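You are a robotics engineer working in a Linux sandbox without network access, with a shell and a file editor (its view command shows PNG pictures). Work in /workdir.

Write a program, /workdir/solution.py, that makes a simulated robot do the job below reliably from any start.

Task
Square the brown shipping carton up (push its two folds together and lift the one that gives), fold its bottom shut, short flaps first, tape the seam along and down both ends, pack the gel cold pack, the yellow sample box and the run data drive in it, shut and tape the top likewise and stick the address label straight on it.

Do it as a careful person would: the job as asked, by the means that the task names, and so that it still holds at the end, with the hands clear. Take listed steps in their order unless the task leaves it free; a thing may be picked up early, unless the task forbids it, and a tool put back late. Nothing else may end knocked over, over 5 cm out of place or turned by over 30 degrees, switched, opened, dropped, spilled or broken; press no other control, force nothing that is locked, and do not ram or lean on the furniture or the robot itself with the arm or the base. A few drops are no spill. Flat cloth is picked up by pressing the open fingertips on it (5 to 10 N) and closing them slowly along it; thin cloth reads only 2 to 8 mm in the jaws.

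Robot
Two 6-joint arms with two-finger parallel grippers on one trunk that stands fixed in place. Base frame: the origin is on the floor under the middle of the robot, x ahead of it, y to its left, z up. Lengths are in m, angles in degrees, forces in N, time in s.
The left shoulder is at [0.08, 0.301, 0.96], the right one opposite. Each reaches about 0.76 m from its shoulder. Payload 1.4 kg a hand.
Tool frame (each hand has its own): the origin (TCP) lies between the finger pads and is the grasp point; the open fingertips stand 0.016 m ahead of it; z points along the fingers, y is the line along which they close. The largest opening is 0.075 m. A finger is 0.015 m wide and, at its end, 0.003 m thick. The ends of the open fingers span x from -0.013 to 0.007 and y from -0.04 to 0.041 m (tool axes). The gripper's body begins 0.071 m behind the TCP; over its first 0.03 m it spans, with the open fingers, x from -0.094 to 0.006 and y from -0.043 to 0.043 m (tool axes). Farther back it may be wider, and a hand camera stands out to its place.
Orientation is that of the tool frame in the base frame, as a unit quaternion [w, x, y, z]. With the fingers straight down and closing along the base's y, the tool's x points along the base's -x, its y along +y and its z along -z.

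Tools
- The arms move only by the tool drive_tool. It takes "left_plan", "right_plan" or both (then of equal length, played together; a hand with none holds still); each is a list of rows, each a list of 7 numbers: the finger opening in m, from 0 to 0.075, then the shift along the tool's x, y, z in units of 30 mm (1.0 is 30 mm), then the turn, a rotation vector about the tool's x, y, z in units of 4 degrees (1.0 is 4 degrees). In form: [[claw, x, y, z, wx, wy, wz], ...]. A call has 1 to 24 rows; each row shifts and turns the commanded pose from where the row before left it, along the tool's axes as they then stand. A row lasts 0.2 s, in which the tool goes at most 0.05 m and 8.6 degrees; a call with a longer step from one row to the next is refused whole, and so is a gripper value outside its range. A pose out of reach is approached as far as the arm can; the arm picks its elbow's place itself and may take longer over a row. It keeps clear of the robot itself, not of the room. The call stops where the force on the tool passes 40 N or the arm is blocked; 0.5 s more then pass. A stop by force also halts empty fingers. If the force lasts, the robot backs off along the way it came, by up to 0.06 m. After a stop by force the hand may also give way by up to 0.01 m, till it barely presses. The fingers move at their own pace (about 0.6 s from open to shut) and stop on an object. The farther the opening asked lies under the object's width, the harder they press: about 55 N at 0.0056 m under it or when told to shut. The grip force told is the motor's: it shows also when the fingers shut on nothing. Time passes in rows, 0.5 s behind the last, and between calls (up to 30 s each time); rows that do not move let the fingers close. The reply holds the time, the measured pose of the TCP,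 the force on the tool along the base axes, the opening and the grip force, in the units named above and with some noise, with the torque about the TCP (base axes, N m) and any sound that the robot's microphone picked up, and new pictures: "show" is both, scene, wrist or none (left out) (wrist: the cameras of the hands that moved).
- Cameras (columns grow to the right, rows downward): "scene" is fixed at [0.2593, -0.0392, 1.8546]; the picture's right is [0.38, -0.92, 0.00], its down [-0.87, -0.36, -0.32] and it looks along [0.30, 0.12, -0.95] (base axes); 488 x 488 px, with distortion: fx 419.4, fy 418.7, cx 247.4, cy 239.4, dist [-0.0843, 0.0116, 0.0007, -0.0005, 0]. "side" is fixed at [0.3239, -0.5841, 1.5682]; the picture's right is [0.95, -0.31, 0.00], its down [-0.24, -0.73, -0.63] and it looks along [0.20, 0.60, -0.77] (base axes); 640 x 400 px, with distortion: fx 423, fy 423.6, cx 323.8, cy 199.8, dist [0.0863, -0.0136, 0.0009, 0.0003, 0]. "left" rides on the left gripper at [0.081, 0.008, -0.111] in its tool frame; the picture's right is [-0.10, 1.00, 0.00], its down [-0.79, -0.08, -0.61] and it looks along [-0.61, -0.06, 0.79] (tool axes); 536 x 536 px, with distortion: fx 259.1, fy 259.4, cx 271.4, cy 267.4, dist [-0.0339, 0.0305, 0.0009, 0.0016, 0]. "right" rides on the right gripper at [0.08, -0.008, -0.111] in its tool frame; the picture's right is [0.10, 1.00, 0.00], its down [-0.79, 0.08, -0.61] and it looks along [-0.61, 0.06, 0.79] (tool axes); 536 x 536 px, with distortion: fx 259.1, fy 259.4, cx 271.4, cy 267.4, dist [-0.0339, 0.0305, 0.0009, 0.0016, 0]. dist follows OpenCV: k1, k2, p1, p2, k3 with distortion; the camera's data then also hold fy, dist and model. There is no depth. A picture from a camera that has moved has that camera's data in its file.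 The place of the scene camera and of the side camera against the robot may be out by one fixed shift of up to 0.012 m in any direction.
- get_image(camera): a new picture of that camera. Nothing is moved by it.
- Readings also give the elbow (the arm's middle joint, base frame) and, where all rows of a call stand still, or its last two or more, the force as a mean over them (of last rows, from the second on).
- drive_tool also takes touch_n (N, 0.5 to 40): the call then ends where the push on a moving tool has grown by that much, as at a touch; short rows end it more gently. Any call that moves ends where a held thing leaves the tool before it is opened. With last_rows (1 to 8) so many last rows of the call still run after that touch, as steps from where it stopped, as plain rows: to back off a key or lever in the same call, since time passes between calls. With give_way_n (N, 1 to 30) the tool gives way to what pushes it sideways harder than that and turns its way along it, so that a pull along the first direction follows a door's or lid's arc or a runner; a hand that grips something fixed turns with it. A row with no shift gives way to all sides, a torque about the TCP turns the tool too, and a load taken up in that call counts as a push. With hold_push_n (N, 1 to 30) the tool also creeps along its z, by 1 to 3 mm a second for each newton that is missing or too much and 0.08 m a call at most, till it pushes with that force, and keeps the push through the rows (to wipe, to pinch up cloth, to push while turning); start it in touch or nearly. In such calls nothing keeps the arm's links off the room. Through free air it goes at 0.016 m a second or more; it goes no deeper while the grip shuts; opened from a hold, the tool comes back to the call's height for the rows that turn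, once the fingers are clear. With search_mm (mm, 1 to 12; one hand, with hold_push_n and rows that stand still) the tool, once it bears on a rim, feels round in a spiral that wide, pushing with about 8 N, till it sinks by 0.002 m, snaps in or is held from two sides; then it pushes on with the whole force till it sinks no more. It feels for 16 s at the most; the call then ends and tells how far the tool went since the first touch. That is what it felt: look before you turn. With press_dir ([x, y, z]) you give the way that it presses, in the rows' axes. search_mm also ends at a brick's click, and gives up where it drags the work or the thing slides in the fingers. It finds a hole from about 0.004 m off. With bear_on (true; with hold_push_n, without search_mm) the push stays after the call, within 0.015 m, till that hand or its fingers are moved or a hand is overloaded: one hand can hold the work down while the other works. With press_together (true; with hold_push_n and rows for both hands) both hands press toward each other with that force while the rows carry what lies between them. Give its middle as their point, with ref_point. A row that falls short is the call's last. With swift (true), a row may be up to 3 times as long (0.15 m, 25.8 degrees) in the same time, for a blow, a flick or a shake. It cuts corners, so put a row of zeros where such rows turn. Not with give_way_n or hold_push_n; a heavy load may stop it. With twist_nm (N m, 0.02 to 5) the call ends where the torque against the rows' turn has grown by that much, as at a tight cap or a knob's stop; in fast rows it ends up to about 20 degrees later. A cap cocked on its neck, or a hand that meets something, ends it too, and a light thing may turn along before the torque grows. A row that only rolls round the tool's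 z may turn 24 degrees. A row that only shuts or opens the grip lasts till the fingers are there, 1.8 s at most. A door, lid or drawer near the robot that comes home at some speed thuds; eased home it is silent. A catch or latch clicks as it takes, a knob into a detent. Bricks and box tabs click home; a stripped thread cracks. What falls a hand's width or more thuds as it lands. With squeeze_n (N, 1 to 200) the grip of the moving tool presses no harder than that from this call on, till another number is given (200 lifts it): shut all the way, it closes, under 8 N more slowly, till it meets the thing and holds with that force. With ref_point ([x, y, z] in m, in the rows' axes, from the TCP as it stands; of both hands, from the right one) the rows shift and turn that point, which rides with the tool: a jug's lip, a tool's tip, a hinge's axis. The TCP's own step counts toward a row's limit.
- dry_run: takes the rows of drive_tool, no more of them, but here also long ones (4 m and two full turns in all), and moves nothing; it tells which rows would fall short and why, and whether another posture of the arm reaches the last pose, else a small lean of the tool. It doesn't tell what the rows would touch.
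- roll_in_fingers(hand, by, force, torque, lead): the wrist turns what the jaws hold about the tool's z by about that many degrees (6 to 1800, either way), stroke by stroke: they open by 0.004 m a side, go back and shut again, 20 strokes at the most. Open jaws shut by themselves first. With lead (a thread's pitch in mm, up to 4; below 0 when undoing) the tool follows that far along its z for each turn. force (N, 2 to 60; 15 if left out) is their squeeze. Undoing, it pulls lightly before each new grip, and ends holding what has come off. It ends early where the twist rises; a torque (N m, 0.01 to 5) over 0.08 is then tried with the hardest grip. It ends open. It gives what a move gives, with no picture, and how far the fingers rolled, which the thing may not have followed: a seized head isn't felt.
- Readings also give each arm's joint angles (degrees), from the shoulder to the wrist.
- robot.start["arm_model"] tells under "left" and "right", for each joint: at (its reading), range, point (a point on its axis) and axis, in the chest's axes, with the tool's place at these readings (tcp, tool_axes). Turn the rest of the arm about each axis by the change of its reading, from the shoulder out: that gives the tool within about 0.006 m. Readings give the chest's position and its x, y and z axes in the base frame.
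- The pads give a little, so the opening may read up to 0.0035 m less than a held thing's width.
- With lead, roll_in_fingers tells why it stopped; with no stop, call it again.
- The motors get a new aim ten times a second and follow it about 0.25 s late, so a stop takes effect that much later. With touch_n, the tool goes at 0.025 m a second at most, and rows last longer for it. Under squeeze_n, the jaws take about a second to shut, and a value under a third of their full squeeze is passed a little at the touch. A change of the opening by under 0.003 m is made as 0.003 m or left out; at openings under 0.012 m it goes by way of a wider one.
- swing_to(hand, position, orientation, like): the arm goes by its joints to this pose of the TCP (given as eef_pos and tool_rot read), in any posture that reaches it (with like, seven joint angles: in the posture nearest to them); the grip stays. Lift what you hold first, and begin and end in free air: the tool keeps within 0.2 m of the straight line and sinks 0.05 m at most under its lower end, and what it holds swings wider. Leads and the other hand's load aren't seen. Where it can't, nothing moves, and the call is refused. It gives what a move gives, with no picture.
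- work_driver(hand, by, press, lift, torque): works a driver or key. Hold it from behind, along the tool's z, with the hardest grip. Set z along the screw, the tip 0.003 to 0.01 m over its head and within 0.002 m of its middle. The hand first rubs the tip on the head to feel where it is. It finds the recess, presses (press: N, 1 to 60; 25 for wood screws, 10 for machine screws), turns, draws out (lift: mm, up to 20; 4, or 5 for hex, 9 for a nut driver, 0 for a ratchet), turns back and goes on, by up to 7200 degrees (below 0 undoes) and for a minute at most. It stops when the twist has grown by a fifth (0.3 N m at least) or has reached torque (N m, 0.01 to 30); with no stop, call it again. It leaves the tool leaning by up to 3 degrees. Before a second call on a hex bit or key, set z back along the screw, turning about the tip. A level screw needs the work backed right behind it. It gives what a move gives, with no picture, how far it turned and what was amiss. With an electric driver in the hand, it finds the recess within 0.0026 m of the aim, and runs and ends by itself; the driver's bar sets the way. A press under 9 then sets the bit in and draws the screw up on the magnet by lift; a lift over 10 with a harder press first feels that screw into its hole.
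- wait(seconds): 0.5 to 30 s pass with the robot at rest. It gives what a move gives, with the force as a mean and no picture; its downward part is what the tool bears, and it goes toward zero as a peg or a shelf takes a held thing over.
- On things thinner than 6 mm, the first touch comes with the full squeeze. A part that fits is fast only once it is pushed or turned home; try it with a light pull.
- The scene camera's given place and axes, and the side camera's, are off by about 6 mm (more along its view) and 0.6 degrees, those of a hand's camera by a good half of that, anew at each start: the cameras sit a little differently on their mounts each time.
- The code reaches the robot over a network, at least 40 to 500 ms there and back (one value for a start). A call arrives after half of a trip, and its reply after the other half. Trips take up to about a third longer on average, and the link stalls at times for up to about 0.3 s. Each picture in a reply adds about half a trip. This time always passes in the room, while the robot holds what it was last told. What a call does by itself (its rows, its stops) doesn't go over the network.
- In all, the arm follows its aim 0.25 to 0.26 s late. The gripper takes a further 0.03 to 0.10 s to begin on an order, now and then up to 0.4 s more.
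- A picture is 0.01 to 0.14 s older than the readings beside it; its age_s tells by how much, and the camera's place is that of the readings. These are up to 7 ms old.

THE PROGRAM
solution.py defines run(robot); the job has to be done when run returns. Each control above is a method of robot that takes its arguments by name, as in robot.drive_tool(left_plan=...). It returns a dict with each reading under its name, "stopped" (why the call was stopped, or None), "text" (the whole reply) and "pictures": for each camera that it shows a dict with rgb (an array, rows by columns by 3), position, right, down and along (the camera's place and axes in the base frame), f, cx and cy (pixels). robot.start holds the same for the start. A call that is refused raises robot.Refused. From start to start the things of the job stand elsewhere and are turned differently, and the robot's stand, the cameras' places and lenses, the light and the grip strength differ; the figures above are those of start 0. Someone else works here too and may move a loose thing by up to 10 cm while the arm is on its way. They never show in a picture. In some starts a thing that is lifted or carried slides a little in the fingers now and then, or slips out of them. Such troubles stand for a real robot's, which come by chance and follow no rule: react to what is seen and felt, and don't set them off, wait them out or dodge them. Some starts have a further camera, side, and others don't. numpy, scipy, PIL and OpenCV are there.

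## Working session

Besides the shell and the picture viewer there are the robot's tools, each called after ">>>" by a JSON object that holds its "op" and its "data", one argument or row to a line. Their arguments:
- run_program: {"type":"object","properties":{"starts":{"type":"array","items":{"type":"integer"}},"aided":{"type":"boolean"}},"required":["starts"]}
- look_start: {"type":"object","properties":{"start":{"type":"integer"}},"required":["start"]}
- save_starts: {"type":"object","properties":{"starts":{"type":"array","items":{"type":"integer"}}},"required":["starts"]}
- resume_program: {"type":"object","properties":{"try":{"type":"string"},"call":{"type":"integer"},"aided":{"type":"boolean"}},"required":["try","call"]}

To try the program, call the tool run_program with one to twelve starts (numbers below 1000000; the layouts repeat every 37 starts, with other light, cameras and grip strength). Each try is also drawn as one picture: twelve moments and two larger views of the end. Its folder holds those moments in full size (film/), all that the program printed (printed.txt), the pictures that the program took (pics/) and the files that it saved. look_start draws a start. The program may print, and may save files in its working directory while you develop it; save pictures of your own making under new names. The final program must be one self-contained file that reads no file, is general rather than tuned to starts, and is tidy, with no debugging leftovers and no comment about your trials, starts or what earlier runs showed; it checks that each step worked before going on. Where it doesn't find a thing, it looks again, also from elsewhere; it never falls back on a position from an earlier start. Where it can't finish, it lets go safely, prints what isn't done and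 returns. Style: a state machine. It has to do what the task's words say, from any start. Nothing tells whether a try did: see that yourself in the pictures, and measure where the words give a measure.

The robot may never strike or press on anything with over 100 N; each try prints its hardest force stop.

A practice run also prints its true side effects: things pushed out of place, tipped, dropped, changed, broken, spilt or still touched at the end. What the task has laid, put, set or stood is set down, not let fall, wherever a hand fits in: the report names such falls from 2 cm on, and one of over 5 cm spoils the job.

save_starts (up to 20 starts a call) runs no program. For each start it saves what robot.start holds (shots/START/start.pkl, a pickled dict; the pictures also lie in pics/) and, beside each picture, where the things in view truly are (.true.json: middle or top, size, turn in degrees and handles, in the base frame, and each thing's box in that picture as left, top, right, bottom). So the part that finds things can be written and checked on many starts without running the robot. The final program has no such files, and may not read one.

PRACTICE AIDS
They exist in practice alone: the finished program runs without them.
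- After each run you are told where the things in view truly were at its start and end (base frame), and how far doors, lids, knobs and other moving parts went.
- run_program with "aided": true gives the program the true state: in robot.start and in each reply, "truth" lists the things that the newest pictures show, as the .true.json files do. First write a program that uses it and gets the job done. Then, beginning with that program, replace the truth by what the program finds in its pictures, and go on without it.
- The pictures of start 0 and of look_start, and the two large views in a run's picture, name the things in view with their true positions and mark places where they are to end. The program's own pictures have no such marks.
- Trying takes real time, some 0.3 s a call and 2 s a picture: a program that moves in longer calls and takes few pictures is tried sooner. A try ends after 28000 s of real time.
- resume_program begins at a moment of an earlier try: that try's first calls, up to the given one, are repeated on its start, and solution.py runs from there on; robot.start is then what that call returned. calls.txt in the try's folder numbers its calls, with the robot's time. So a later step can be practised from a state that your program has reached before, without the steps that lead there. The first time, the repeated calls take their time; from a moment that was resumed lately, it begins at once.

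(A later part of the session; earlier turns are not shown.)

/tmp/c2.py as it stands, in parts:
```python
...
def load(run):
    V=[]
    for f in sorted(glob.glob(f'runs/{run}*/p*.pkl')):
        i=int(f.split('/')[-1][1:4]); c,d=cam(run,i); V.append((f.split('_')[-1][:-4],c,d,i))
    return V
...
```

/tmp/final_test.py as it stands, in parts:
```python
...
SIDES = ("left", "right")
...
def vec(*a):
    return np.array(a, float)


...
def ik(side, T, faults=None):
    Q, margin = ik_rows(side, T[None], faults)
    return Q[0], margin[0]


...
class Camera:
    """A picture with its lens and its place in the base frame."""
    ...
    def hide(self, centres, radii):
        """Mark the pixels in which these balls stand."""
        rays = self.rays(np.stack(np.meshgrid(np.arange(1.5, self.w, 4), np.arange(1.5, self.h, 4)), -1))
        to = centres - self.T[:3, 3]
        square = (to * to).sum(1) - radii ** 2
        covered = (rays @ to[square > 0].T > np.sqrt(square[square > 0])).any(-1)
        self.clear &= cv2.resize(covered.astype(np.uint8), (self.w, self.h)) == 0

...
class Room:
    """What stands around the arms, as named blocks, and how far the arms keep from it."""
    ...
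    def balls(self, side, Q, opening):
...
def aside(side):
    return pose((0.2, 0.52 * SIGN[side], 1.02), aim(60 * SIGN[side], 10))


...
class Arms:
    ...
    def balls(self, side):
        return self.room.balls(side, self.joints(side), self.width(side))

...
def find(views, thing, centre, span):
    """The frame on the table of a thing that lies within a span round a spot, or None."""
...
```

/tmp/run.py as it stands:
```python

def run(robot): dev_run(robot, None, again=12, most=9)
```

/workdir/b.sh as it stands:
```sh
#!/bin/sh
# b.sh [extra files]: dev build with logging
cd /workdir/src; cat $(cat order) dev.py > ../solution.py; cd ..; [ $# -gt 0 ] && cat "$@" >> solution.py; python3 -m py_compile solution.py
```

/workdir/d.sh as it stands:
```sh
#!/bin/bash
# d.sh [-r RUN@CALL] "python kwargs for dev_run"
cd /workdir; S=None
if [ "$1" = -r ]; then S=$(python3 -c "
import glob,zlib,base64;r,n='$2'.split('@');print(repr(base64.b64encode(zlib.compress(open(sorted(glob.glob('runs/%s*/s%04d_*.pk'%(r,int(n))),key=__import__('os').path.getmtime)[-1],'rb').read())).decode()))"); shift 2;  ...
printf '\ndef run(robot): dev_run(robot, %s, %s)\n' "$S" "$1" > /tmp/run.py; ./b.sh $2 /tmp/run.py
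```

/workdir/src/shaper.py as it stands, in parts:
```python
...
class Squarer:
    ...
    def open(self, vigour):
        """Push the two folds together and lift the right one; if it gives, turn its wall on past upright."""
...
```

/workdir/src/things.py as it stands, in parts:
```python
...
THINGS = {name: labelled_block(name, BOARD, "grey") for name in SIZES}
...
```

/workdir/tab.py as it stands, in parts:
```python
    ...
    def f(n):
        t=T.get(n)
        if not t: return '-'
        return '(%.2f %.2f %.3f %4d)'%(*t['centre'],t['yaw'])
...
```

View /workdir/v/a.png

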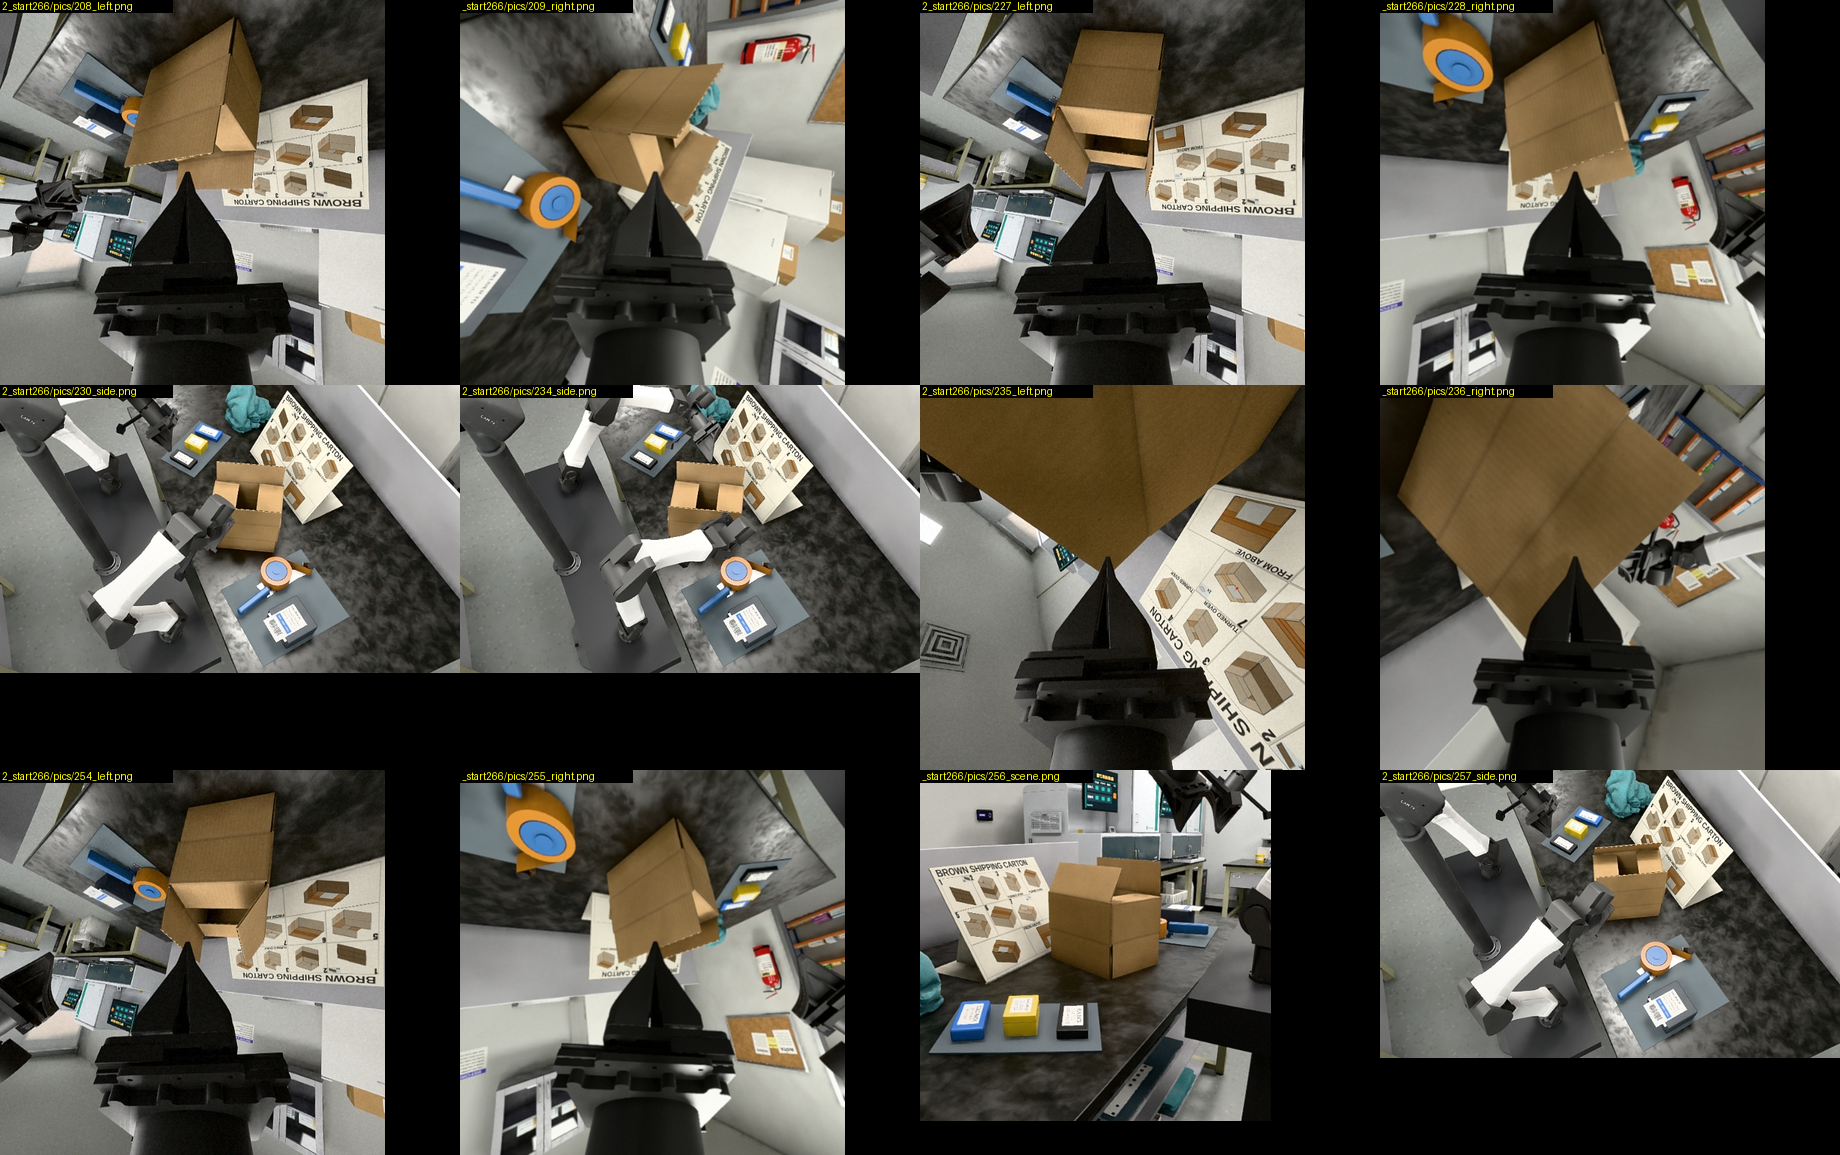

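```bash
cd /workdir && cat > /tmp/t.py <<'E'
from lib import *
room=Room()
def fv(run,n):
    d=json.load(open(f'runs/{run}/pics/{n}.json')); d['rgb']=cv2.imread(f'runs/{run}/pics/{n}.png')[...,::-1].copy()
    c=Camera(d,n.split('_')[1])
    for k in SIDES:
        b=room.balls(k,ik(k,aside(k))[0],.075); c.hide(b[0][0],b[1]+.006)
    return c
import os
print(sorted(f[:-4] for f in os.listdir('runs/102_start262/pics') if f.endswith('scene.png')))
R='102_start262'
for a,b in (('007','045'),('052','090')):
  try:
    B=[fv(R,a+'_scene'),fv(R,'%03d_side'%(int(a)+1))]; A=[fv(R,b+'_scene'),fv(R,'%03d_side'%(int(b)+1))]
  except Exception as e: print(e); continue
  F=find(B,THINGS['flat carton'],vec(.45,.1,0),vec(.25,.3,70)); print(F is not None,find.last)
  G=find(A,THINGS['flat carton'],find.last[0],vec(.12,.12,30)); print(G is not None,find.last)
E
./p /tmp/t.py; cat src/things.py src/touch.py
```

```text
['000_scene', '007_scene', '045_scene', '052_scene', '092_scene', '099_scene', '137_scene']
True (array([ 0.506,  0.201, -1.289]), np.float64(0.7598666956298267), array([0.001, 0.003, 0.462]), np.float64(0.6153846153846154))
True (array([ 0.505,  0.201, -1.132]), np.float64(0.7565148420233474), array([0.001, 0.003, 0.465]), np.float64(0.5961538461538461))
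[Errno 2] No such file or directory: 'runs/102_start262/pics/090_scene.json'


# What a thing looks like in its frame on the table: points with their colours, polygons whose silhouette is the
# border of a colour, how finely (m, degrees) it has to be searched for, and the least score that counts as found.
Thing = namedtuple("Thing", "marks parts grain least")


def rectangle(x0, x1, y0, y1, z):
    return np.array([[(x0, y0, z), (x1, y0, z), (x1, y1, z), (x0, y1, z)]])


def plate(length, width, z):
    return rectangle(-length / 2, length / 2, -width / 2, width / 2, z)


def disc(x, y, z, radius):
    return np.array([[(x + radius * cos(a), y + radius * sin(a), z) for a in range(0, 360, 18)]])


def prism(top, foot):
    """The upright faces under a polygon."""
    a, b = top[0], np.roll(top[0], -1, 0)
    return np.stack([a, b, b * (1, 1, 0) + foot * UP, a * (1, 1, 0) + foot * UP], 1)


def solid(top, foot):
    return np.concatenate([top, prism(top, foot)])


def around(polygons, count=4):
    return outline(polygons, count)[:, 0]


def flat_carton():
    """The frame is that of the front wall, which lies underneath; the left wall and the back wall lie on top."""
    panels = np.concatenate([rectangle(-0.051, 0.051, -0.291, -0.05, 0), rectangle(-0.051, 0.051, -0.05, 0.121, 0),
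                             rectangle(-0.1372, 0.1372, -0.2876, -0.0527, 0), rectangle(-0.1335, 0.1335, -0.0472, 0.1173, 0)])
    panels[..., 2] = 0.0137 - 0.035 * np.maximum(panels[..., 1] + 0.05, 0)
    marks = [("lit card", around(rectangle(-0.12, 0.12, -0.275, 0.105, 0.012), 8)),
             ("lit card", around(rectangle(-0.06, 0.06, -0.2, 0.03, 0.012))),
             ("plain", around(rectangle(-0.16, 0.16, -0.31, 0.14, 0.005), 8))]
    return Thing(marks, [("lit card", panels)], (0.03, 12), 0.6)


def labelled_block(name, foot, ground):
    colour, (length, width, top) = SHADES[name], SIZES[name] + foot * UP
    marks = [(colour, around(plate(length - 0.014, width - 0.01, top))), ("white", around(plate(0.62 * length, 0.028, top), 3)),
             (ground, around(plate(length + 0.04, width + 0.025, BOARD), 3))]
    parts = [("white", plate(0.71 * length, 0.0375, top + 0.001)), (colour, solid(plate(length - 0.004, width - 0.002, top), foot))]
    return Thing(marks, parts, (0.012, 20), 0.5)


def tape_gun():
    """The frame lies under the middle of the handle, with x toward the nose."""
    hub, handle = disc(0.13, 0.027, 0.0595, 0.0375), rectangle(-0.059, 0.069, -0.01, 0.01, 0.0505)
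    marks = [("blue", around(disc(0.13, 0.027, 0.059, 0.027))), ("orange", around(disc(0.13, 0.027, 0.058, 0.046))),
             ("blue", around(rectangle(-0.05, 0.06, -0.004, 0.004, 0.05)))]
    return Thing(marks, [("blue", hub), ("blue", solid(handle, 0.019))], (0.015, 12), 0.42)


def address_label(height, ground):
    marks = [("white", around(rectangle(0.012, 0.05, -0.032, 0.032, height))), ("white", around(plate(0.107, 0.069, height))),
             ("blue", around(rectangle(-0.009, 0.001, -0.028, 0.028, height))),
             (ground, around(rectangle(-0.015, 0.07, -0.048, 0.048, height))[:12])]
    return Thing(marks, [("white", plate(0.114, 0.076, height))], (0.01, 15), 0.45)


def laid_label(sign):
    """The label on the shut carton, known only by the side that lies off the glossy tape."""
    label = address_label(0.105, "card")
    return label._replace(marks=[(colour, points[sign * points[:, 1] > -0.012]) for colour, points in label.marks])


def leaflet():
    """The frame lies at the middle of the foot of the printed face, which leans back along x."""
    leaning = np.array([(LEAN, 0, 1), (0, 1, 0), (0, 0, 0)])
    sheet, plan = rectangle(0, 0.265, -0.21, 0.21, 0), rectangle(0.01, 0.07, -0.148, -0.053, 0)
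    drawings = np.array([(0.192, 0.154, 0), (0.19, 0.051, 0), (0.212, -0.152, 0), (0.123, 0.053, 0), (0.037, 0.079, 0),
                         (0.045, -0.065, 0), (0.045, -0.134, 0)])
    marks = [("paper", around(rectangle(0.008, 0.257, -0.202, 0.202, 0), 6) @ leaning), ("card", drawings @ leaning),
             ("dark", around(rectangle(-0.02, -0.008, -0.23, 0.23, 0), 6))]
    return Thing(marks, [("paper", sheet @ leaning), ("card", plan @ leaning)], (0.015, 6), 0.5)


BOARD, LABEL_HEIGHT, LEAN = 0.005, 0.081, 0.54
SIZES = {"gel cold pack": vec(0.115, 0.056, 0.024), "yellow sample box": vec(0.085, 0.056, 0.04),
         "run data drive": vec(0.11, 0.054, 0.018)}
SHADES = dict(zip(SIZES, ("blue", "yellow", "dark")))
THINGS = {name: labelled_block(name, BOARD, "grey") for name in SIZES}
THINGS.update({"flat carton": flat_carton(), "tape gun": tape_gun(), "leaflet": leaflet(),
               "address label": address_label(LABEL_HEIGHT, "dark")})

# Blocks (middle, size) that fill each thing, in its frame.
BULK = {name: [((0, 0, BOARD + size[2] / 2), size)] for name, size in SIZES.items()}
BULK["tool board"] = [((0.055, 0.075, 0), (0.34, 0.29, 2 * BOARD))]
BULK["goods board"] = [((0, 0, 0), (0.18, 0.28, 2 * BOARD))]
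BULK["tape gun"] = [((0.005, 0, 0.034), (0.13, 0.024, 0.035)), ((0.13, 0.027, 0.034), (0.1, 0.1, 0.058)),
                    ((0.21, -0.02, 0.034), (0.08, 0.05, 0.058))]
BULK["address label"] = [((0.026, 0, 0.042), (0.12, 0.12, 0.078)), ((0, 0, LABEL_HEIGHT), (0.114, 0.076, 0.002))]
BULK["leaflet"] = [((0.1 + 0.012 * i, 0, 0.022 + 0.044 * i), (0.19 - 0.024 * i, 0.42, 0.044)) for i in range(6)]


TIP_CORNERS = np.array([(x, y, 0.016) for x in (-0.009, 0.006) for y in (-0.003, 0.003)])
ATTITUDES = np.array([aim(yaw, pitch) @ rz(roll) for pitch in range(0, 101, 10)
                      for yaw in np.arange(-180, 180, 12 / max(sin(pitch), 1 / 30)) for roll in range(0, 360, 20)])


def poses(points, R):
    T = np.tile(np.eye(4), (len(R), 1, 1))
    T[:, :3, :3], T[:, :3, 3] = R, points
    return T


def touching(R, point, normal):
    """Tool poses, one for each orientation, that have the foremost corner of the shut fingers on a surface."""
    corners = TIP_CORNERS @ R.transpose(0, 2, 1)
    depth = -corners @ normal
    weight = np.exp((depth - depth.max(1, keepdims=True)) / 0.001)
    return poses(point - (corners * weight[..., None]).sum(1) / weight.sum(1, keepdims=True), R)


class Touch:
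    """A place for the fingertips on a surface, with the carton's blocks then and how the hand has turned by then."""

    def __init__(self, point, normal, blocks=None, turn=np.eye(3)):
        self.point, self.normal, self.blocks, self.turn = point, unit(normal), blocks, turn

    def off(self, gap):
        return Touch(self.point + gap * self.normal, self.normal, self.blocks, self.turn)

    def poses(self, R):
        return touching(self.turn @ R, self.point, self.normal)

    def pose(self, R):
        return self.poses(R[None])[0]

    def pressed(self, R, push, lift=0.0):
        return self.pose(R), lift * UP - push * self.normal


def rate(room, side, stacks, opening, blocks=None, others=None, touch=("carton",), skip=()):
    """For each candidate, how well the arm takes all of its poses: 1 with ample reach and room, below 0 not at all."""
    kept = room.blocks
    solved = [ik_rows(side, T) for T in stacks]
    value = np.min([margin for _, margin in solved], 0) / 15
    for i, (Q, _) in enumerate(solved):
        alive = value > min(0.0, value.max() - 0.3)
        if blocks and blocks[i]:
            room.swap("carton", blocks[i])
        gap = room.clearance(side, Q[alive], opening, others[i] if others else None, skip, touch)
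        value[alive] = np.minimum(value[alive], gap / 0.02)
        value[~alive] -= 1
    room.blocks = kept
    return np.minimum(value, 1)


def anyhow(x, y, z):
    return z > -0.1


def to_the_last(x, y, z):
    """At the last touch the slanting backs of the fingers are still clear of the surface."""
    return (z > -0.1) & (z[-1] > np.maximum(-x[-1], 0) + 0.22)


def end_on(x, y, z):
    """The soft ends of the fingers bear: they take card along, but creep under a lasting load."""
    return (z > 0.7) & (np.abs(y) < 0.2)


def cornered(x, y, z):
    """A hard corner of a finger bears: it has less friction, but doesn't creep."""
    return (np.abs(y) > 0.9 * z) & (np.abs(y) < 1.38 * z) & (np.abs(x) > 0.2)


def cornered_at_first(x, y, z):
    return cornered(x[:3], y[:3], z[:3]).all(0) & (z > 0.1)


def candidates(room, side, touches, now, manner, others=None):
    """The orientations in which the shut fingers best follow these touches, best first, with ratings and likings."""
    facing = np.array([-t.normal @ t.turn @ ATTITUDES for t in touches])
    usable = manner(*facing.transpose(2, 0, 1)).all(0)
    R, square = ATTITUDES[usable], facing[:, usable, 2].min(0)
    value = rate(room, side, [t.poses(R) for t in touches], 0.0, [t.blocks for t in touches], others, ("carton", "table"))
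    liking = 0.6 * np.minimum(square, 0.7) + 0.05 * np.einsum("nij,ij->n", R, now)
    order = np.argsort(-value - liking)
    kept = np.r_[order[:16], order[16:80:4], order[80:272:12]]
    return R[kept], value[kept], liking[kept]


def attitudes(arms, touches, manner=anyhow):
    """An orientation for each hand, with the two arms clear of each other, and their rating."""
    R, value, liking = zip(*(candidates(arms.room, side, touches[side], arms.at(side)[:3, :3], manner) for side in SIDES))
    value = np.minimum.outer(*value)
    for pair in zip(*(touches[side] for side in SIDES)):
        (a, a_radii), (b, b_radii) = (shy(arms.room.balls(side, ik_rows(side, touch.poses(some))[0], 0.0))
                                      for side, touch, some in zip(SIDES, pair, R))
        gaps = apart((np.repeat(a, len(b), 0), a_radii), (np.tile(b, (len(a), 1, 1)), b_radii))
        value = np.minimum(value, gaps.reshape(value.shape) / 0.02)
    i, j = np.unravel_index(np.argmax(1.5 * value + np.add.outer(*liking)), value.shape)
    return {"left": R[0][i], "right": R[1][j]}, value[i, j]


def best_spot(spots, limits, costs, rating, patience=45):
    """The spot whose rating less its cost is highest, and that rating. Ratings take time; each is capped by its limit."""
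    bounds, rated = np.minimum(limits, 0.8), {}
    for _ in range(patience):
        i = np.argmax(bounds - costs)
        if i in rated:
            break
        value = rating(spots[i])
        rated[i] = min(value, limits[i])
        bounds = np.minimum(bounds, max(value, -1) + np.linalg.norm((spots - spots[i]) / (0.04, 0.03, 10), axis=1))
    i = max(rated, key=lambda i: min(rated[i], 0.8) - costs[i])
    return spots[i], rated[i]


def grid(*ranges):
    return np.stack(np.meshgrid(*ranges), -1).reshape(-1, len(ranges)).astype(float)
```

```bash
cd /workdir && cat src/rig.py
```

```text
class GiveUp(Exception):
    """The job can't be carried on."""


    """A step has to be begun anew."""


def read_pose(reply, side):
    w, x, y, z = reply[side + "_tool_rot"]
    return pose(reply[side + "_eef_pos"], Rotation.from_quat([x, y, z, w]).as_matrix())


def other_side(side):
    return SIDES[side == "left"]


def both(make):
    return {side: make(side) for side in SIDES}


def aside(side):
    return pose((0.2, 0.52 * SIGN[side], 1.02), aim(60 * SIGN[side], 10))


def paces(A, B, step, turn):
    """In how many steps of at most this length and turn one pose is reached from the other."""
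    D = inv(A) @ B
    return max(1, math.ceil(max(np.linalg.norm(D[:3, 3]) / step, angle_of(D[:3, :3]) / turn) - 1e-6))


class Arms:
    """Moves both arms through poses in the base frame, allowing for their softness and friction."""

    def __init__(self, robot, room):
        self.robot, self.room, self.reply = robot, room, robot.start
        self.told, self.sent = both(self.joints), both(lambda side: read_pose(self.reply, side))
        self.claw = both(lambda side: 0.075)
        self.tip = both(lambda side: TIP)
        self.weight = both(lambda side: (0.0, TIP))
        self.lead = both(lambda side: np.zeros(6))
        self.trim = both(lambda side: np.zeros(6))
        self.unsure = set()
        self.heard = []

    def at(self, side):
        return fk(side, self.joints(side))

    def aimed(self, side):
        return fk(side, self.told[side])

    def force(self, side):
        return np.array(self.reply[side + "_wrist_force"], float)

    def width(self, side):
        return self.reply[side + "_grip_width"]

    def joints(self, side):
        return np.delete(self.reply[side + "_joint angles"], 2)

    def balls(self, side):
        return self.room.balls(side, self.joints(side), self.width(side))

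    def point(self, side, T=None):
        """Where the working point of a hand is: the fingers' ends or the tip of what it holds."""
        return apply(self.at(side) if T is None else T, self.tip[side])

    def carry(self, side, balls=(), weight=0.0, middle=TIP, tip=TIP):
        """Note what a hand holds, in its tool frame."""
        self.room.load[side] = np.reshape(balls, (-1, 4))
        self.weight[side], self.tip[side] = (weight, middle), tip

    def emptied(self, side):
        return self.weight[side][0] > 0 and self.width(side) < 0.012

    def call(self, name, **arguments):
        reply = getattr(self.robot, name)(**arguments)
        self.heard += [line for line in reply["text"].split("\n") if "heard" in line]
        if name != "get_image":
            self.reply = reply
        return reply

    def past_friction(self, side, q):
        """A command, led on by the dead band of each joint in the way that the joint turns."""
        band = STICTION * (1 + 0.12 * self.weight[side][0])
        self.lead[side] = np.clip(self.lead[side] + 2 * (q - self.told[side]), -band, band)
        self.told[side] = q
        return fk(side, np.clip(q + self.lead[side], Q_LOW + vec(0, 0, 24, 0, 0, 0), Q_HIGH), AS_READ)

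    def row(self, side, T):
        step, self.sent[side] = inv(self.sent[side]) @ T, T
        return [float(v) for v in (self.claw[side], *(step[:3, 3] / 0.03), *(np.degrees(rotvec(step[:3, :3])) / 4))]

    def note_halt(self, sides, marks):
        """A row that fell just short stays the command, with its push; otherwise the command is where the hands are."""
        shortfall = re.search(r"\(row (\d+):[^)]*?short by ([\d.]+) m", self.reply["text"])
        if shortfall and float(shortfall[2]) < 0.013 and not self.reply["stopped"]:
            self.told, self.sent = marks[int(shortfall[1]) - 1]
        else:
            for side in sides:
                self.told[side], self.sent[side] = self.joints(side), read_pose(self.reply, side)
        self.unsure.update(SIDES)

    def play(self, paths, **options):
        """One row for each set of joint angles. False if the arms were stopped or fell short."""
        rows, marks = {side: [] for side in paths}, []
        for i in range(max(len(path) for path in paths.values())):
            legs = {side: (self.sent[side], self.past_friction(side, path[min(i, len(path) - 1)]))
                    for side, path in paths.items()}
            count = max(paces(a, b, 0.0495, 8.5) for a, b in legs.values())
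            for k in range(count):
                for side, (a, b) in legs.items():
                    rows[side].append(self.row(side, blend(a, b, (k + 1) / count)))
                marks.append((dict(self.told), dict(self.sent)))
        for first in range(0, len(marks), 24):
            reply = self.call("drive_tool", **{side + "_plan": rows[side][first:first + 24] for side in rows}, **options)
            short = reply["stopped"] or "out of reach" in reply["text"]
            if short:
                self.note_halt(paths, marks[first:])
            if "left the tool" in reply["text"] and any(weight for weight, _ in self.weight.values()):
                self.hold(1.5)
            if any(map(self.emptied, SIDES)):
                raise Again("a thing has slipped out of the fingers")
            if short:
                return False
        return True

    def braced(self, side, q, force=(0, 0, 0)):
        """What to tell the soft joints so that they stand at q with their load, the working point pushing with a force."""
        (weight, middle), T = self.weight[side], fk(side, q)
        loads = [(np.asarray(force, float), self.point(side, T)), (weight * UP, apply(T, middle))]
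        wrench = sum(np.r_[f, np.cross(p - T[:3, 3], f)] for f, p in loads)
        return q + self.trim[side] + np.degrees(jacobian(side, q).T @ wrench / STIFFNESS)

    def command(self, side, T, force=(0, 0, 0)):
        return fk(side, self.braced(side, ik(side, T)[0], force))

    def move(self, targets, step=0.02, turn=6.0, **options):
        """Straight through a pose or a list of poses for each hand, keeping pace; a pose may come with a force."""
        stages = {side: [self.command(side, *(t if isinstance(t, tuple) else (t,))) for t in (T if isinstance(T, list) else [T])]
                  for side, T in targets.items()}
        paths = {side: [self.aimed(side)] for side in stages}
        for i in range(max(len(poses) for poses in stages.values())):
            legs = {side: (paths[side][-1], poses[min(i, len(poses) - 1)]) for side, poses in stages.items()}
            count = max(paces(a, b, step, turn) for a, b in legs.values())
            for side, (a, b) in legs.items():
                paths[side] += [blend(a, b, (k + 1) / count) for k in range(count)]
        arrived = self.play({side: ik_rows(side, np.array(path[1:]))[0] for side, path in paths.items()}, **options)
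        if not arrived and any(words in self.reply["text"] for words in ("passed its limit", "was blocked")):
            raise Again("a hand met something hard")
        return arrived

    def left_over(self, targets):
        return {side: self.point(side, T) - self.point(side) for side, T in targets.items()}

    def settle(self, targets, within=0.003, tries=2):
        """In free air, bring the hands to these poses as the readings have them."""
        self.move(targets)
        for _ in range(tries):
            astray = {side: targets[side] for side, v in self.left_over(targets).items() if np.linalg.norm(v) > within}
            if not astray:
                break
            for side, T in astray.items():
                self.trim[side] += 0.8 * np.clip(ik(side, T)[0] - self.joints(side), -3, 3)
            self.move(astray)

    def spring(self, side):
        """The force with which the working point bears on things, judged by how far the joints lag."""
        q = self.joints(side)
        free = self.braced(side, q)
        give = np.array([self.braced(side, q, f) - free for f in np.eye(3)]) / STICTION
        return np.linalg.solve(give @ give.T + 0.005 * np.eye(3), give @ ((self.told[side] - free) / STICTION))

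    def softness(self, side, way):
        """How far the working point yields along a way for each newton."""
        q = self.joints(side)
        return np.radians(self.braced(side, q, way) - self.braced(side, q)) ** 2 @ STIFFNESS

    def push(self, targets, ways, least, most, step=0.012):
        """Toward a pose for each hand, its push along a way kept between two forces. Gives the way left to go."""
        stages = {}
        for side, T in targets.items():
            way = unit(ways[side])
            push, soft = np.clip(self.spring(side) @ way, least, most), self.softness(side, way)
            ahead = self.left_over(targets)[side] @ way
            stages[side] = moved(T, way * (np.clip(ahead, (least - push) * soft, (most - push) * soft) - ahead)), push * way
        self.move(stages, step)
        return {side: v @ unit(ways[side]) for side, v in self.left_over(targets).items()}

    def follow(self, targets, most):
        """To a pose for each hand, keeping up the force that it meets, to a limit. Gives the longest way left."""
        forces = {side: self.spring(side) for side in targets}
        self.move({side: (targets[side], f * min(1, most / (np.linalg.norm(f) + 1e-9))) for side, f in forces.items()}, 0.012)
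        return max(np.linalg.norm(v) for v in self.left_over(targets).values())

    def relax(self, *sides):
        self.move({side: self.at(side) for side in sides}, 0.012)

    def hold(self, seconds):
        self.call("wait", seconds=max(0.5, seconds))

    def grip(self, side, opening, **options):
        self.claw[side] = opening
        return self.play({side: [self.told[side]]}, **options)

    def anchor(self, side):
        """After a stop the commanded pose is known only roughly: set it afresh, in free air."""
        q = np.clip(ik(side, self.sent[side], AS_READ)[0], Q_LOW + 1, Q_HIGH - 1)
        T = fk(side, q, AS_READ)
        x, y, z, w = Rotation.from_matrix(T[:3, :3]).as_quat()
        try:
            self.call("swing_to", hand=side, position=T[:3, 3].tolist(), orientation=[w, x, y, z],
                      like=np.insert(q, 2, 0).tolist())
        except self.robot.Refused:
            return
        self.sent[side] = T
        self.unsure.discard(side)

    def route(self, side, goal, speed):
        start = np.clip(self.joints(side), Q_LOW, Q_HIGH)
        opening = max(self.claw[side], self.width(side))
        nodes = self.room.route(side, start, ik(side, goal)[0], opening, self.balls(other_side(side)))
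        if nodes is None:
            return None
        Q = np.vstack([np.linspace(a, b, int(np.abs(b - a).max() / 0.5) + 2) for a, b in zip(nodes, nodes[1:])])
        T = arm_points(side, Q)[4]
        turns = np.degrees(np.linalg.norm(rotvec(T[1:, :3, :3] @ T[:-1, :3, :3].transpose(0, 2, 1)), axis=1))
        effort = np.maximum.reduce([np.linalg.norm(np.diff(T[:, :3, 3], axis=0), axis=1) / 0.042, turns / 7.2,
                                    np.abs(np.diff(Q, axis=0)).max(1) / 10])
        gone = np.r_[0, np.cumsum(effort * (1 + 0.1 * self.weight[side][0]) / speed + 1e-9)]
        strides = np.minimum(1, 0.3 * np.arange(math.ceil(gone[-1] + 1.2), 0, -1))
        marks = gone[-1] * np.cumsum(strides) / strides.sum()
        return np.column_stack([np.interp(marks, gone, Q[:, j]) for j in range(6)])

    def go(self, targets, speed=1.0):
        """Through free air to a pose for each hand, round whatever is in the way; an arm makes way for the other."""
        stuck = self.travel(targets, speed)
        if stuck:
            log('!! making way for', stuck) #D
            other = other_side(stuck)
            if any(self.travel(some, speed) for some in ({other: aside(other)}, {stuck: targets[stuck]}, targets)):
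                raise Again("there is no free way for the %s arm" % stuck)

    def travel(self, targets, speed):
        """Gives an arm for which there is no way, if any."""
        targets, stops = dict(targets), 0
        while targets:
            routes = {side: self.route(side, T, speed) for side, T in targets.items()}
            routes = {side: Q for side, Q in routes.items() if Q is not None}
            if not routes:
                return min(targets)
            if len(routes) == 2:
                count = max(len(Q) for Q in routes.values())
                left, right = (routes[side][np.minimum(np.arange(count), len(routes[side]) - 1)] for side in SIDES)
                moving = self.room.balls("right", right, self.claw["right"])
                if self.room.clearance("left", left, self.claw["left"], moving, skip=("",)).min() < 0.02 or stops:
                    del routes[SIDES[stops - 1]]
            for side in routes:
                self.trim[side] = np.zeros(6)
            arrived = self.play({side: [self.braced(side, q) for q in Q] for side, Q in routes.items()})
            if not arrived and any(paces(self.at(side), targets[side], 0.02, 6) > 1 for side in routes):
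                stops, speed = stops + 1, speed * 0.6
                if stops == 3:
                    raise Again("an arm was stopped on its way")
                continue
            for side in routes:
                del targets[side]
                if side in self.unsure:
                    self.anchor(side)
        return None
```

```bash
cd /workdir && ./d.sh "again=12, most=4, stop=('take_gun',), peek=('lock_walls','short_flaps','long_flaps')" && tail -3 solution.py | cut -c1-200
```

```text
    log('END', state, '#%d' % DEV['n'], 'real', round(time.time() - t0))

def run(robot): dev_run(robot, None, again=12, most=4, stop=('take_gun',), peek=('lock_walls','short_flaps','long_flaps'))
```

>>> {"op": "run_program", "data": {
  "starts": [262,266],
  "aided": true
}}

```text
start 262: the program ran to its end; ended at 350 s after 221 calls; force stops 0; side effects: none; picture: runs/103_start262/film.png
truly, at the start (base frame, m): gel cold pack middle [0.426, 0.609, 0.757], turned -134.0 degrees; brown shipping carton inside top [0.444, 0.168, 0.828], turned -91.0 degrees; yellow sample box middle [0.485, 0.538, 0.765], turned -137.0 degrees; run data drive middle [0.544, 0.467, 0.754], turned -141.0 degrees; address label middle [0.391, -0.358, 0.821], turned -88.0 degrees; brown shipping carton back bottom flap middle [0.392, -0.001, 0.752], turned to 0.0 degrees (shut 90.0, open 0.0); brown shipping carton right bottom flap middle [0.396, -0.036, 0.745], turned to -0.0 degrees (shut 90.0, open 0.0); brown shipping carton front bottom flap middle [0.395, 0.169, 0.742], turned to 0.0 degrees (shut 90.0, open 0.0); brown shipping carton left bottom flap middle [0.399, 0.204, 0.749], turned to 0.0 degrees (shut 90.0, open 0.0); brown shipping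 carton back wall middle [0.486, -0.002, 0.752], turned to 178.0 degrees (shut 90.0, open 0.0); blue tape gun middle [0.43, -0.203, 0.774], turned 12.0 degrees; brown shipping carton left wall middle [0.489, 0.203, 0.749], turned to 2.0 degrees (shut 90.0, open 0.0); brown shipping carton back top flap middle [0.58, -0.004, 0.752], turned to 0.0 degrees (shut 90.0, open 0.0); outgoing goods board middle [0.485, 0.538, 0.742], turned -140.0 degrees; brown shipping carton front top flap middle [0.583, 0.166, 0.742], turned to 0.0 degrees (shut 90.0, open 0.0); brown shipping carton left top flap middle [0.579, 0.201, 0.749], turned to 0.0 degrees (shut 90.0, open 0.0)
truly, at the end (base frame, m): brown shipping carton middle [0.367, -0.058, 0.876], turned -30.0 degrees; gel cold pack middle [0.426, 0.609, 0.757], turned -134.0 degrees; yellow sample box middle [0.485, 0.538, 0.765], turned -137.0 degrees; run data drive middle [0.544, 0.467, 0.754], turned -141.0 degrees; address label middle [0.391, -0.358, 0.821], turned -88.0 degrees; brown shipping carton front bottom flap middle [0.384, -0.029, 0.954], turned to 51.1 degrees (shut 90.0, open 0.0); brown shipping carton left bottom flap middle [0.342, 0.058, 0.923], turned to 90.0 degrees (shut 90.0, open 0.0); brown shipping carton left wall middle [0.304, 0.08, 0.876], turned to 90.9 degrees (shut 90.0, open 0.0); brown shipping carton back bottom flap middle [0.435, 0.066, 0.955], turned to 49.4 degrees (shut 90.0, open 0.0); brown shipping carton right bottom flap middle [0.477, -0.022, 0.924], turned to 89.5 degrees (shut 90.0, open 0.0); brown shipping carton back wall middle [0.452, 0.094, 0.876], turned to 89.1 degrees (shut 90.0, open 0.0); brown shipping carton left top flap middle [0.304, 0.08, 0.787],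 turned to 0.0 degrees (shut 90.0, open 0.0); brown shipping carton front top flap middle [0.368, -0.056, 0.783], turned to 2.0 degrees (shut 90.0, open 0.0); brown shipping carton right wall middle [0.515, -0.043, 0.876], turned to 90.9 degrees (shut 90.0, open 0.0); brown shipping carton back top flap middle [0.452, 0.093, 0.783], turned to 0.5 degrees (shut 90.0, open 0.0); blue tape gun middle [0.43, -0.203, 0.774], turned 12.0 degrees
truly, parts that move: brown shipping carton back bottom flap turns from 90 (shut) to 0 (open) degrees: 0 at the start, -8.2 to 89.1 on the way, 49.4 at the end; brown shipping carton right bottom flap turns from 90 (shut) to 0 (open) degrees: -0 at the start, -0 to 153.5 on the way, 89.5 at the end; brown shipping carton front bottom flap turns from 90 (shut) to 0 (open) degrees: 0 at the start, 0 to 90.3 on the way, 51.1 at the end; brown shipping carton left bottom flap turns from 90 (shut) to 0 (open) degrees: 0 at the start, 0 to 155 on the way, 90 at the end; brown shipping carton back wall turns from 90 (shut) to 0 (open) degrees: 178 at the start, 45 to 178 on the way, 89.1 at the end; brown shipping carton left wall turns from 90 (shut) to 0 (open) degrees: 2 at the start, 2 to 135 on the way, 90.9 at the end; brown shipping carton back top flap turns from 90 (shut) to 0 (open) degrees: 0 at the start, -0.4 to 1.4 on the way, 0.5 at the end; brown shipping carton front top flap turns from 90 (shut) to 0 (open) degrees: 0 at the start, -0.3 to 3.3 on the way, 2 at the end

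start 266: the program ran to its end; ended at 340 s after 215 calls; force stops 0; side effects: none; picture: runs/103_start266/film.png
truly, at the start (base frame, m): brown shipping carton middle [0.466, 0.107, 0.742], turned -107.0 degrees; gel cold pack middle [0.536, 0.487, 0.757], turned 127.0 degrees; brown shipping carton inside top [0.424, 0.12, 0.828], turned -107.0 degrees; yellow sample box middle [0.456, 0.441, 0.765], turned 123.0 degrees; run data drive middle [0.376, 0.395, 0.754], turned 119.0 degrees; address label middle [0.391, -0.421, 0.821], turned -88.0 degrees; label feeder middle [0.417, -0.42, 0.782], turned -88.0 degrees; packing tool board middle [0.443, -0.344, 0.742], turned -88.0 degrees; blue tape gun middle [0.429, -0.265, 0.774], turned 12.0 degrees; brown shipping carton right wall middle [0.407, -0.09, 0.745], turned to 2.0 degrees (shut 90.0, open 0.0); brown shipping carton right bottom flap middle [0.321, -0.063, 0.745], turned to -0.0 degrees (shut 90.0, open 0.0); outgoing goods board middle [0.456, 0.441, 0.742], turned 120.0 degrees; brown shipping carton back wall middle [0.417, -0.056, 0.752], turned to 178.0 degrees (shut 90.0, open 0.0); brown shipping carton back bottom flap middle [0.327, -0.029, 0.752], turned to 0.0 degrees (shut 90.0, open 0.0); brown shipping carton back top flap middle [0.507, -0.083, 0.752], turned to 0.0 degrees (shut 90.0, open 0.0)
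truly, at the end (base frame, m): brown shipping carton middle [0.36, -0.069, 0.876], turned -33.0 degrees; gel cold pack middle [0.536, 0.487, 0.757], turned 127.0 degrees; brown shipping carton inside top [0.407, 0.004, 0.921], turned -33.0 degrees; yellow sample box middle [0.456, 0.441, 0.765], turned 123.0 degrees; run data drive middle [0.376, 0.395, 0.754], turned 119.0 degrees; address label middle [0.391, -0.421, 0.821], turned -88.0 degrees; brown shipping carton left bottom flap middle [0.343, 0.044, 0.924], turned to 89.5 degrees (shut 90.0, open 0.0); brown shipping carton front bottom flap middle [0.378, -0.041, 0.955], turned to 50.1 degrees (shut 90.0, open 0.0); brown shipping carton left wall middle [0.308, 0.069, 0.876], turned to 87.7 degrees (shut 90.0, open 0.0); brown shipping carton back bottom flap middle [0.442, 0.047, 0.956], turned to 48.9 degrees (shut 90.0, open 0.0); brown shipping carton left top flap middle [0.308, 0.069, 0.787], turned to 0.0 degrees (shut 90.0, open 0.0); brown shipping carton right bottom flap middle [0.477, -0.039, 0.923], turned to 89.9 degrees (shut 90.0, open 0.0); brown shipping carton back wall middle [0.46, 0.074, 0.876], turned to 92.3 degrees (shut 90.0, open 0.0); brown shipping carton front top flap middle [0.361, -0.068, 0.783], turned to 0.6 degrees (shut 90.0, open 0.0); brown shipping carton right wall middle [0.513, -0.063, 0.876], turned to 87.7 degrees (shut 90.0, open 0.0); blue tape gun middle [0.429, -0.265, 0.774], turned 12.0 degrees
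truly, parts that move: brown shipping carton right wall turns from 90 (shut) to 0 (open) degrees: 2 at the start, 2 to 135 on the way, 87.7 at the end; brown shipping carton right bottom flap turns from 90 (shut) to 0 (open) degrees: -0 at the start, -0 to 156.9 on the way, 89.9 at the end; brown shipping carton back wall turns from 90 (shut) to 0 (open) degrees: 178 at the start, 45 to 178 on the way, 92.3 at the end; brown shipping carton back bottom flap turns from 90 (shut) to 0 (open) degrees: 0 at the start, -24 to 88.1 on the way, 48.9 at the end; brown shipping carton back top flap turns from 90 (shut) to 0 (open) degrees: 0 at the start, -0.3 to 2 on the way, 1.8 at the end; brown shipping carton front bottom flap turns from 90 (shut) to 0 (open) degrees: 0 at the start, -4 to 90.3 on the way, 50.1 at the end; brown shipping carton left bottom flap turns from 90 (shut) to 0 (open) degrees: 0 at the start, 0 to 156.9 on the way, 89.5 at the end; brown shipping carton left wall turns from 90 (shut) to 0 (open) degrees: 2 at the start, 2 to 135 on the way, 87.7 at the end
```

```bash
cd /workdir && head -8 runs/103_start262/log.txt | cut -c1-330; echo; sed -n '/STATE stand_up/,$p' runs/103_start266/log.txt | cut -c1-230
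```

```text
STATE survey #0 sim 0 real 0 cpu 1
carton [0.506, 0.201, -1.318] [0.506, 0.201, -1.264]
calibration 0.86 [0.488, 0.17, -0.419] [0.016, 0.001, -0.002, 0.198, -0.504, -0.108, 0.003, 0.384, 0.3, 3.27, 0.577, 0.431] [-0.01, -0.001, 0.003, -0.058, -0.66, 0.162, 0.001, 0.748, 0.187, -2.481, 0.463, 1.7]
brink [0.248, 0.0, -0.75] 0.217 0.075
find leaflet p20 [0.687, 0.218, 6.053] err [-3.0, 2.0, 0.0] 0.86 0.7 True
find gel cold pack p21 [0.427, 0.612, 45.763] err [1.0, 3.0, -0.0] 0.76 0.82 True
find yellow sample box p21 [0.486, 0.541, 42.188] err [1.0, 3.0, -1.0] 0.62 0.75 True
find run data drive p21 [0.544, 0.471, 39.247] err [0.0, 4.0, 0.0] 0.76 0.76 True

STATE stand_up #107 sim 185 real 378 cpu 9
station [0.39, 0.0, -5.0] 0.806
rating stand the carton up 0.806
glance carton p49 0.898 0.894
SEE p53 Inverted [0.394, 0.015, -5.474] [1.0, 15.0, 0.0, 2.0] 0.9 sk -6 | in [0.392, 0.021, 0.921, -5.0] tilt 90 wall 84 b [16, 0, 0, -2] t [0, 0, 2, None]
STATE lock_walls #124 sim 219 real 456 cpu 10
station [0.39, 0.01, -5.0] 1.955
rating fold the flaps 3.0
glance carton p57 0.912 0.91
   lock l [3.0, 84.0, 96.0] [0.0, -3.0, -3.0] r [3.0, -88.0, 96.0] [0.0, 4.0, -4.0] p58 in [0.393, 0.031, 0.921, -6.0] tilt 90 wall 84 b [46, 32, -3, -2]
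   [49.0, 52.0] l [3.0, 79.0, 92.0] [1.0, -3.0, -3.0] r [4.0, -78.0, 89.0] [0.0, 3.0, -4.0]
   [59.0, 62.0] l [4.0, 73.0, 83.0] [0.0, -3.0, -4.0] r [4.0, -72.0, 81.0] [0.0, 2.0, -4.0]
   [66.0, 67.0] l [5.0, 69.0, 78.0] [1.0, -3.0, -5.0] r [4.0, -70.0, 76.0] [0.0, 1.0, -5.0]
   folded l [5.0, 69.0, 78.0] [0.0, -3.0, -5.0] r [4.0, -70.0, 76.0] [0.0, 2.0, -5.0] p59 in [0.393, 0.027, 0.921, -6.0] tilt 90 wall 86 b [66, 62, -4, -3]
reached [65.874, 66.914]
SEE p63 Inverted [0.397, 0.028, -7.439] [-3.0, 38.0, -1.0, 32.0] 0.77 sk -3 | in [0.394, 0.026, 0.921, -7.0] tilt 90 wall 87 b [35, 33, -1, -3]
STATE short_flaps #143 sim 239 real 507 cpu 11
station [0.4, 0.03, -5.0] 2.137
rating fold the flaps 2.142
glance carton p67 0.917 0.916
   [48.0, 40.0] l [3.0, 76.0, 93.0] [0.0, -1.0, -1.0] r [-0.0, -82.0, 97.0] [1.0, 2.0, -1.0]
   [55.0, 50.0] l [2.0, 71.0, 87.0] [0.0, -1.0, -3.0] r [1.0, -75.0, 90.0] [0.0, 3.0, -2.0]
   [65.0, 62.0] l [3.0, 65.0, 77.0] [0.0, -1.0, -5.0] r [0.0, -68.0, 80.0] [0.0, 3.0, -4.0]
   [77.0, 78.0] l [3.0, 61.0, 66.0] [0.0, -0.0, -6.0] r [-1.0, -62.0, 66.0] [-0.0, 1.0, -3.0]
   [97.0, 87.0] l [4.0, 62.0, 46.0] [-0.0, 2.0, -4.0] r [-3.0, -61.0, 56.0] [0.0, -0.0, -3.0]
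   [102.0, 99.0] l [4.0, 62.0, 40.0] [-0.0, 3.0, -3.0] r [-1.0, -62.0, 45.0] [0.0, -1.0, -4.0]
   [111.0, 109.0] l [3.0, 69.0, 33.0] [0.0, 4.0, -3.0] r [-1.0, -65.0, 35.0] [1.0, -3.0, -4.0]
   [119.0, 122.0] l [4.0, 73.0, 27.0] [-0.0, 4.0, -3.0] r [-1.0, -78.0, 26.0] [0.0, -2.0, -4.0]
   [133.0, 135.0] l [1.0, 83.0, 19.0] [0.0, 4.0, -2.0] r [-2.0, -82.0, 16.0] [0.0, -3.0, -3.0]
   [146.0, 147.0] l [1.0, 90.0, 12.0] [0.0, 4.0, -2.0] r [-0.0, -87.0, 8.0] [-0.0, -3.0, -2.0]
   [158.0, 160.0] l [2.0, 98.0, 7.0] [0.0, 4.0, -2.0] r [-0.0, -97.0, 2.0] [-0.0, -3.0, -1.0]
   folded l [2.0, 99.0, 6.0] [0.0, 4.0, -1.0] r [-0.0, -98.0, 2.0] [-0.0, -3.0, -1.0] p68 in [0.394, 0.028, 0.921, -7.0] tilt 90 wall 88 b [157, 157, -2, -4] t [0, 0, 1, 1]
reached [157.756, 160.384]
SEE p72 Inverted [0.397, 0.029, -7.831] [-1.0, 97.0, -1.0, 89.0] 0.82 sk -2 | in [0.394, 0.028, 0.921, -7.0] tilt 90 wall 88 b [90, 90, -2, -4] t [0, 0, 1, 1]
STATE long_flaps #168 sim 266 real 577 cpu 12
station [0.41, 0.0, 57.0] 0.95
rating move the carton 0.791
glance carton p76 0.858 0.854
   squeezed l [-8.0, 125.0, 12.0] [0.0, -6.0, 0.0] r [0.0, -127.0, 17.0] [1.0, 7.0, -1.0] p77 in [0.394, 0.032, 0.921, -7.0] tilt 90 wall 88 b [90, 90, -2, -4] t [0, 0, 1, None]
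   conveyed l [-98.0, 18.0, 29.0] [4.0, -1.0, 2.0] r [132.0, -80.0, 28.0] [-6.0, 2.0, 1.0] p78 in [0.404, -0.002, 0.934, 58.0] tilt 89 wall 88 b [90, 90, -2, -4] t [0, 0, 1, None]
   landed l [-95.0, 17.0, 21.0] [5.0, -2.0, 1.0] r [134.0, -79.0, 18.0] [-6.0, 2.0, 1.0] p79 in [0.407, -0.003, 0.926, 58.0] tilt 89 wall 88 b [90, 90, -2, -4] t [0, 0, 1, None]
SEE p83 Inverted [0.411, -0.002, 58.103] [-3.0, 95.0, -0.0, 90.0] 0.77 sk -2 | in [0.405, -0.002, 0.921, 59.0] tilt 90 wall 88 b [90, 90, -2, -4] t [0, None, 1, None]
rating fold the flaps 1.0
glance carton p87 0.929 0.929
   [5.0, 4.0] l [87.0, -7.0, 112.0] [-2.0, -0.0, -1.0] r [-88.0, 7.0, 112.0] [4.0, 0.0, -1.0]
   [9.0, 17.0] l [83.0, -8.0, 111.0] [-4.0, -0.0, -1.0] r [-75.0, 5.0, 112.0] [5.0, 1.0, -2.0]
   [14.0, 21.0] l [76.0, -9.0, 112.0] [-5.0, -0.0, -2.0] r [-71.0, 8.0, 109.0] [7.0, 0.0, -2.0]
   [24.0, 25.0] l [67.0, -6.0, 110.0] [-5.0, 0.0, -2.0] r [-65.0, 6.0, 110.0] [8.0, 0.0, -3.0]
   [35.0, 38.0] l [55.0, -6.0, 103.0] [-5.0, 0.0, -3.0] r [-53.0, 6.0, 103.0] [6.0, -0.0, -4.0]
   [44.0, 48.0] l [45.0, -6.0, 96.0] [-5.0, 1.0, -3.0] r [-43.0, 6.0, 96.0] [4.0, -0.0, -4.0]
   [52.0, 55.0] l [39.0, -6.0, 91.0] [-5.0, 1.0, -3.0] r [-38.0, 6.0, 89.0] [4.0, -0.0, -4.0]
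   [60.0, 66.0] l [33.0, -6.0, 84.0] [-5.0, 0.0, -4.0] r [-32.0, 6.0, 77.0] [4.0, -0.0, -4.0]
   [68.0, 74.0] l [29.0, -6.0, 77.0] [-6.0, 0.0, -5.0] r [-29.0, 6.0, 70.0] [5.0, -0.0, -5.0]
   [84.0, 83.0] l [22.0, -5.0, 63.0] [-4.0, 2.0, -3.0] r [-26.0, 6.0, 61.0] [5.0, -0.0, -6.0]
   [91.0, 91.0] l [17.0, -4.0, 56.0] [-3.0, 1.0, -3.0] r [-23.0, 6.0, 54.0] [4.0, -0.0, -6.0]
   folded l [17.0, -4.0, 56.0] [-3.0, 1.0, -3.0] r [-23.0, 6.0, 54.0] [4.0, -0.0, -6.0] p88 in [0.407, 0.004, 0.921, 57.0] tilt 90 wall 88 b [90, 90, 90, 88] t [0, 0, 1, 2]
reached [90.724, 90.925]
SEE p92 Inverted [0.413, 0.004, 56.939] [49.0, 93.0, 50.0, 90.0] 0.8 sk -2 | in [0.407, 0.004, 0.921, 57.0] tilt 90 wall 88 b [90, 90, 50, 49] t [0, None, 1, 2]
STATE long_flaps #215 sim 338 real 747 cpu 17
station [0.41, 0.0, 57.0] 0.95
STATE take_gun #215 sim 338 real 748 cpu 19
END take_gun #215 real 748
```

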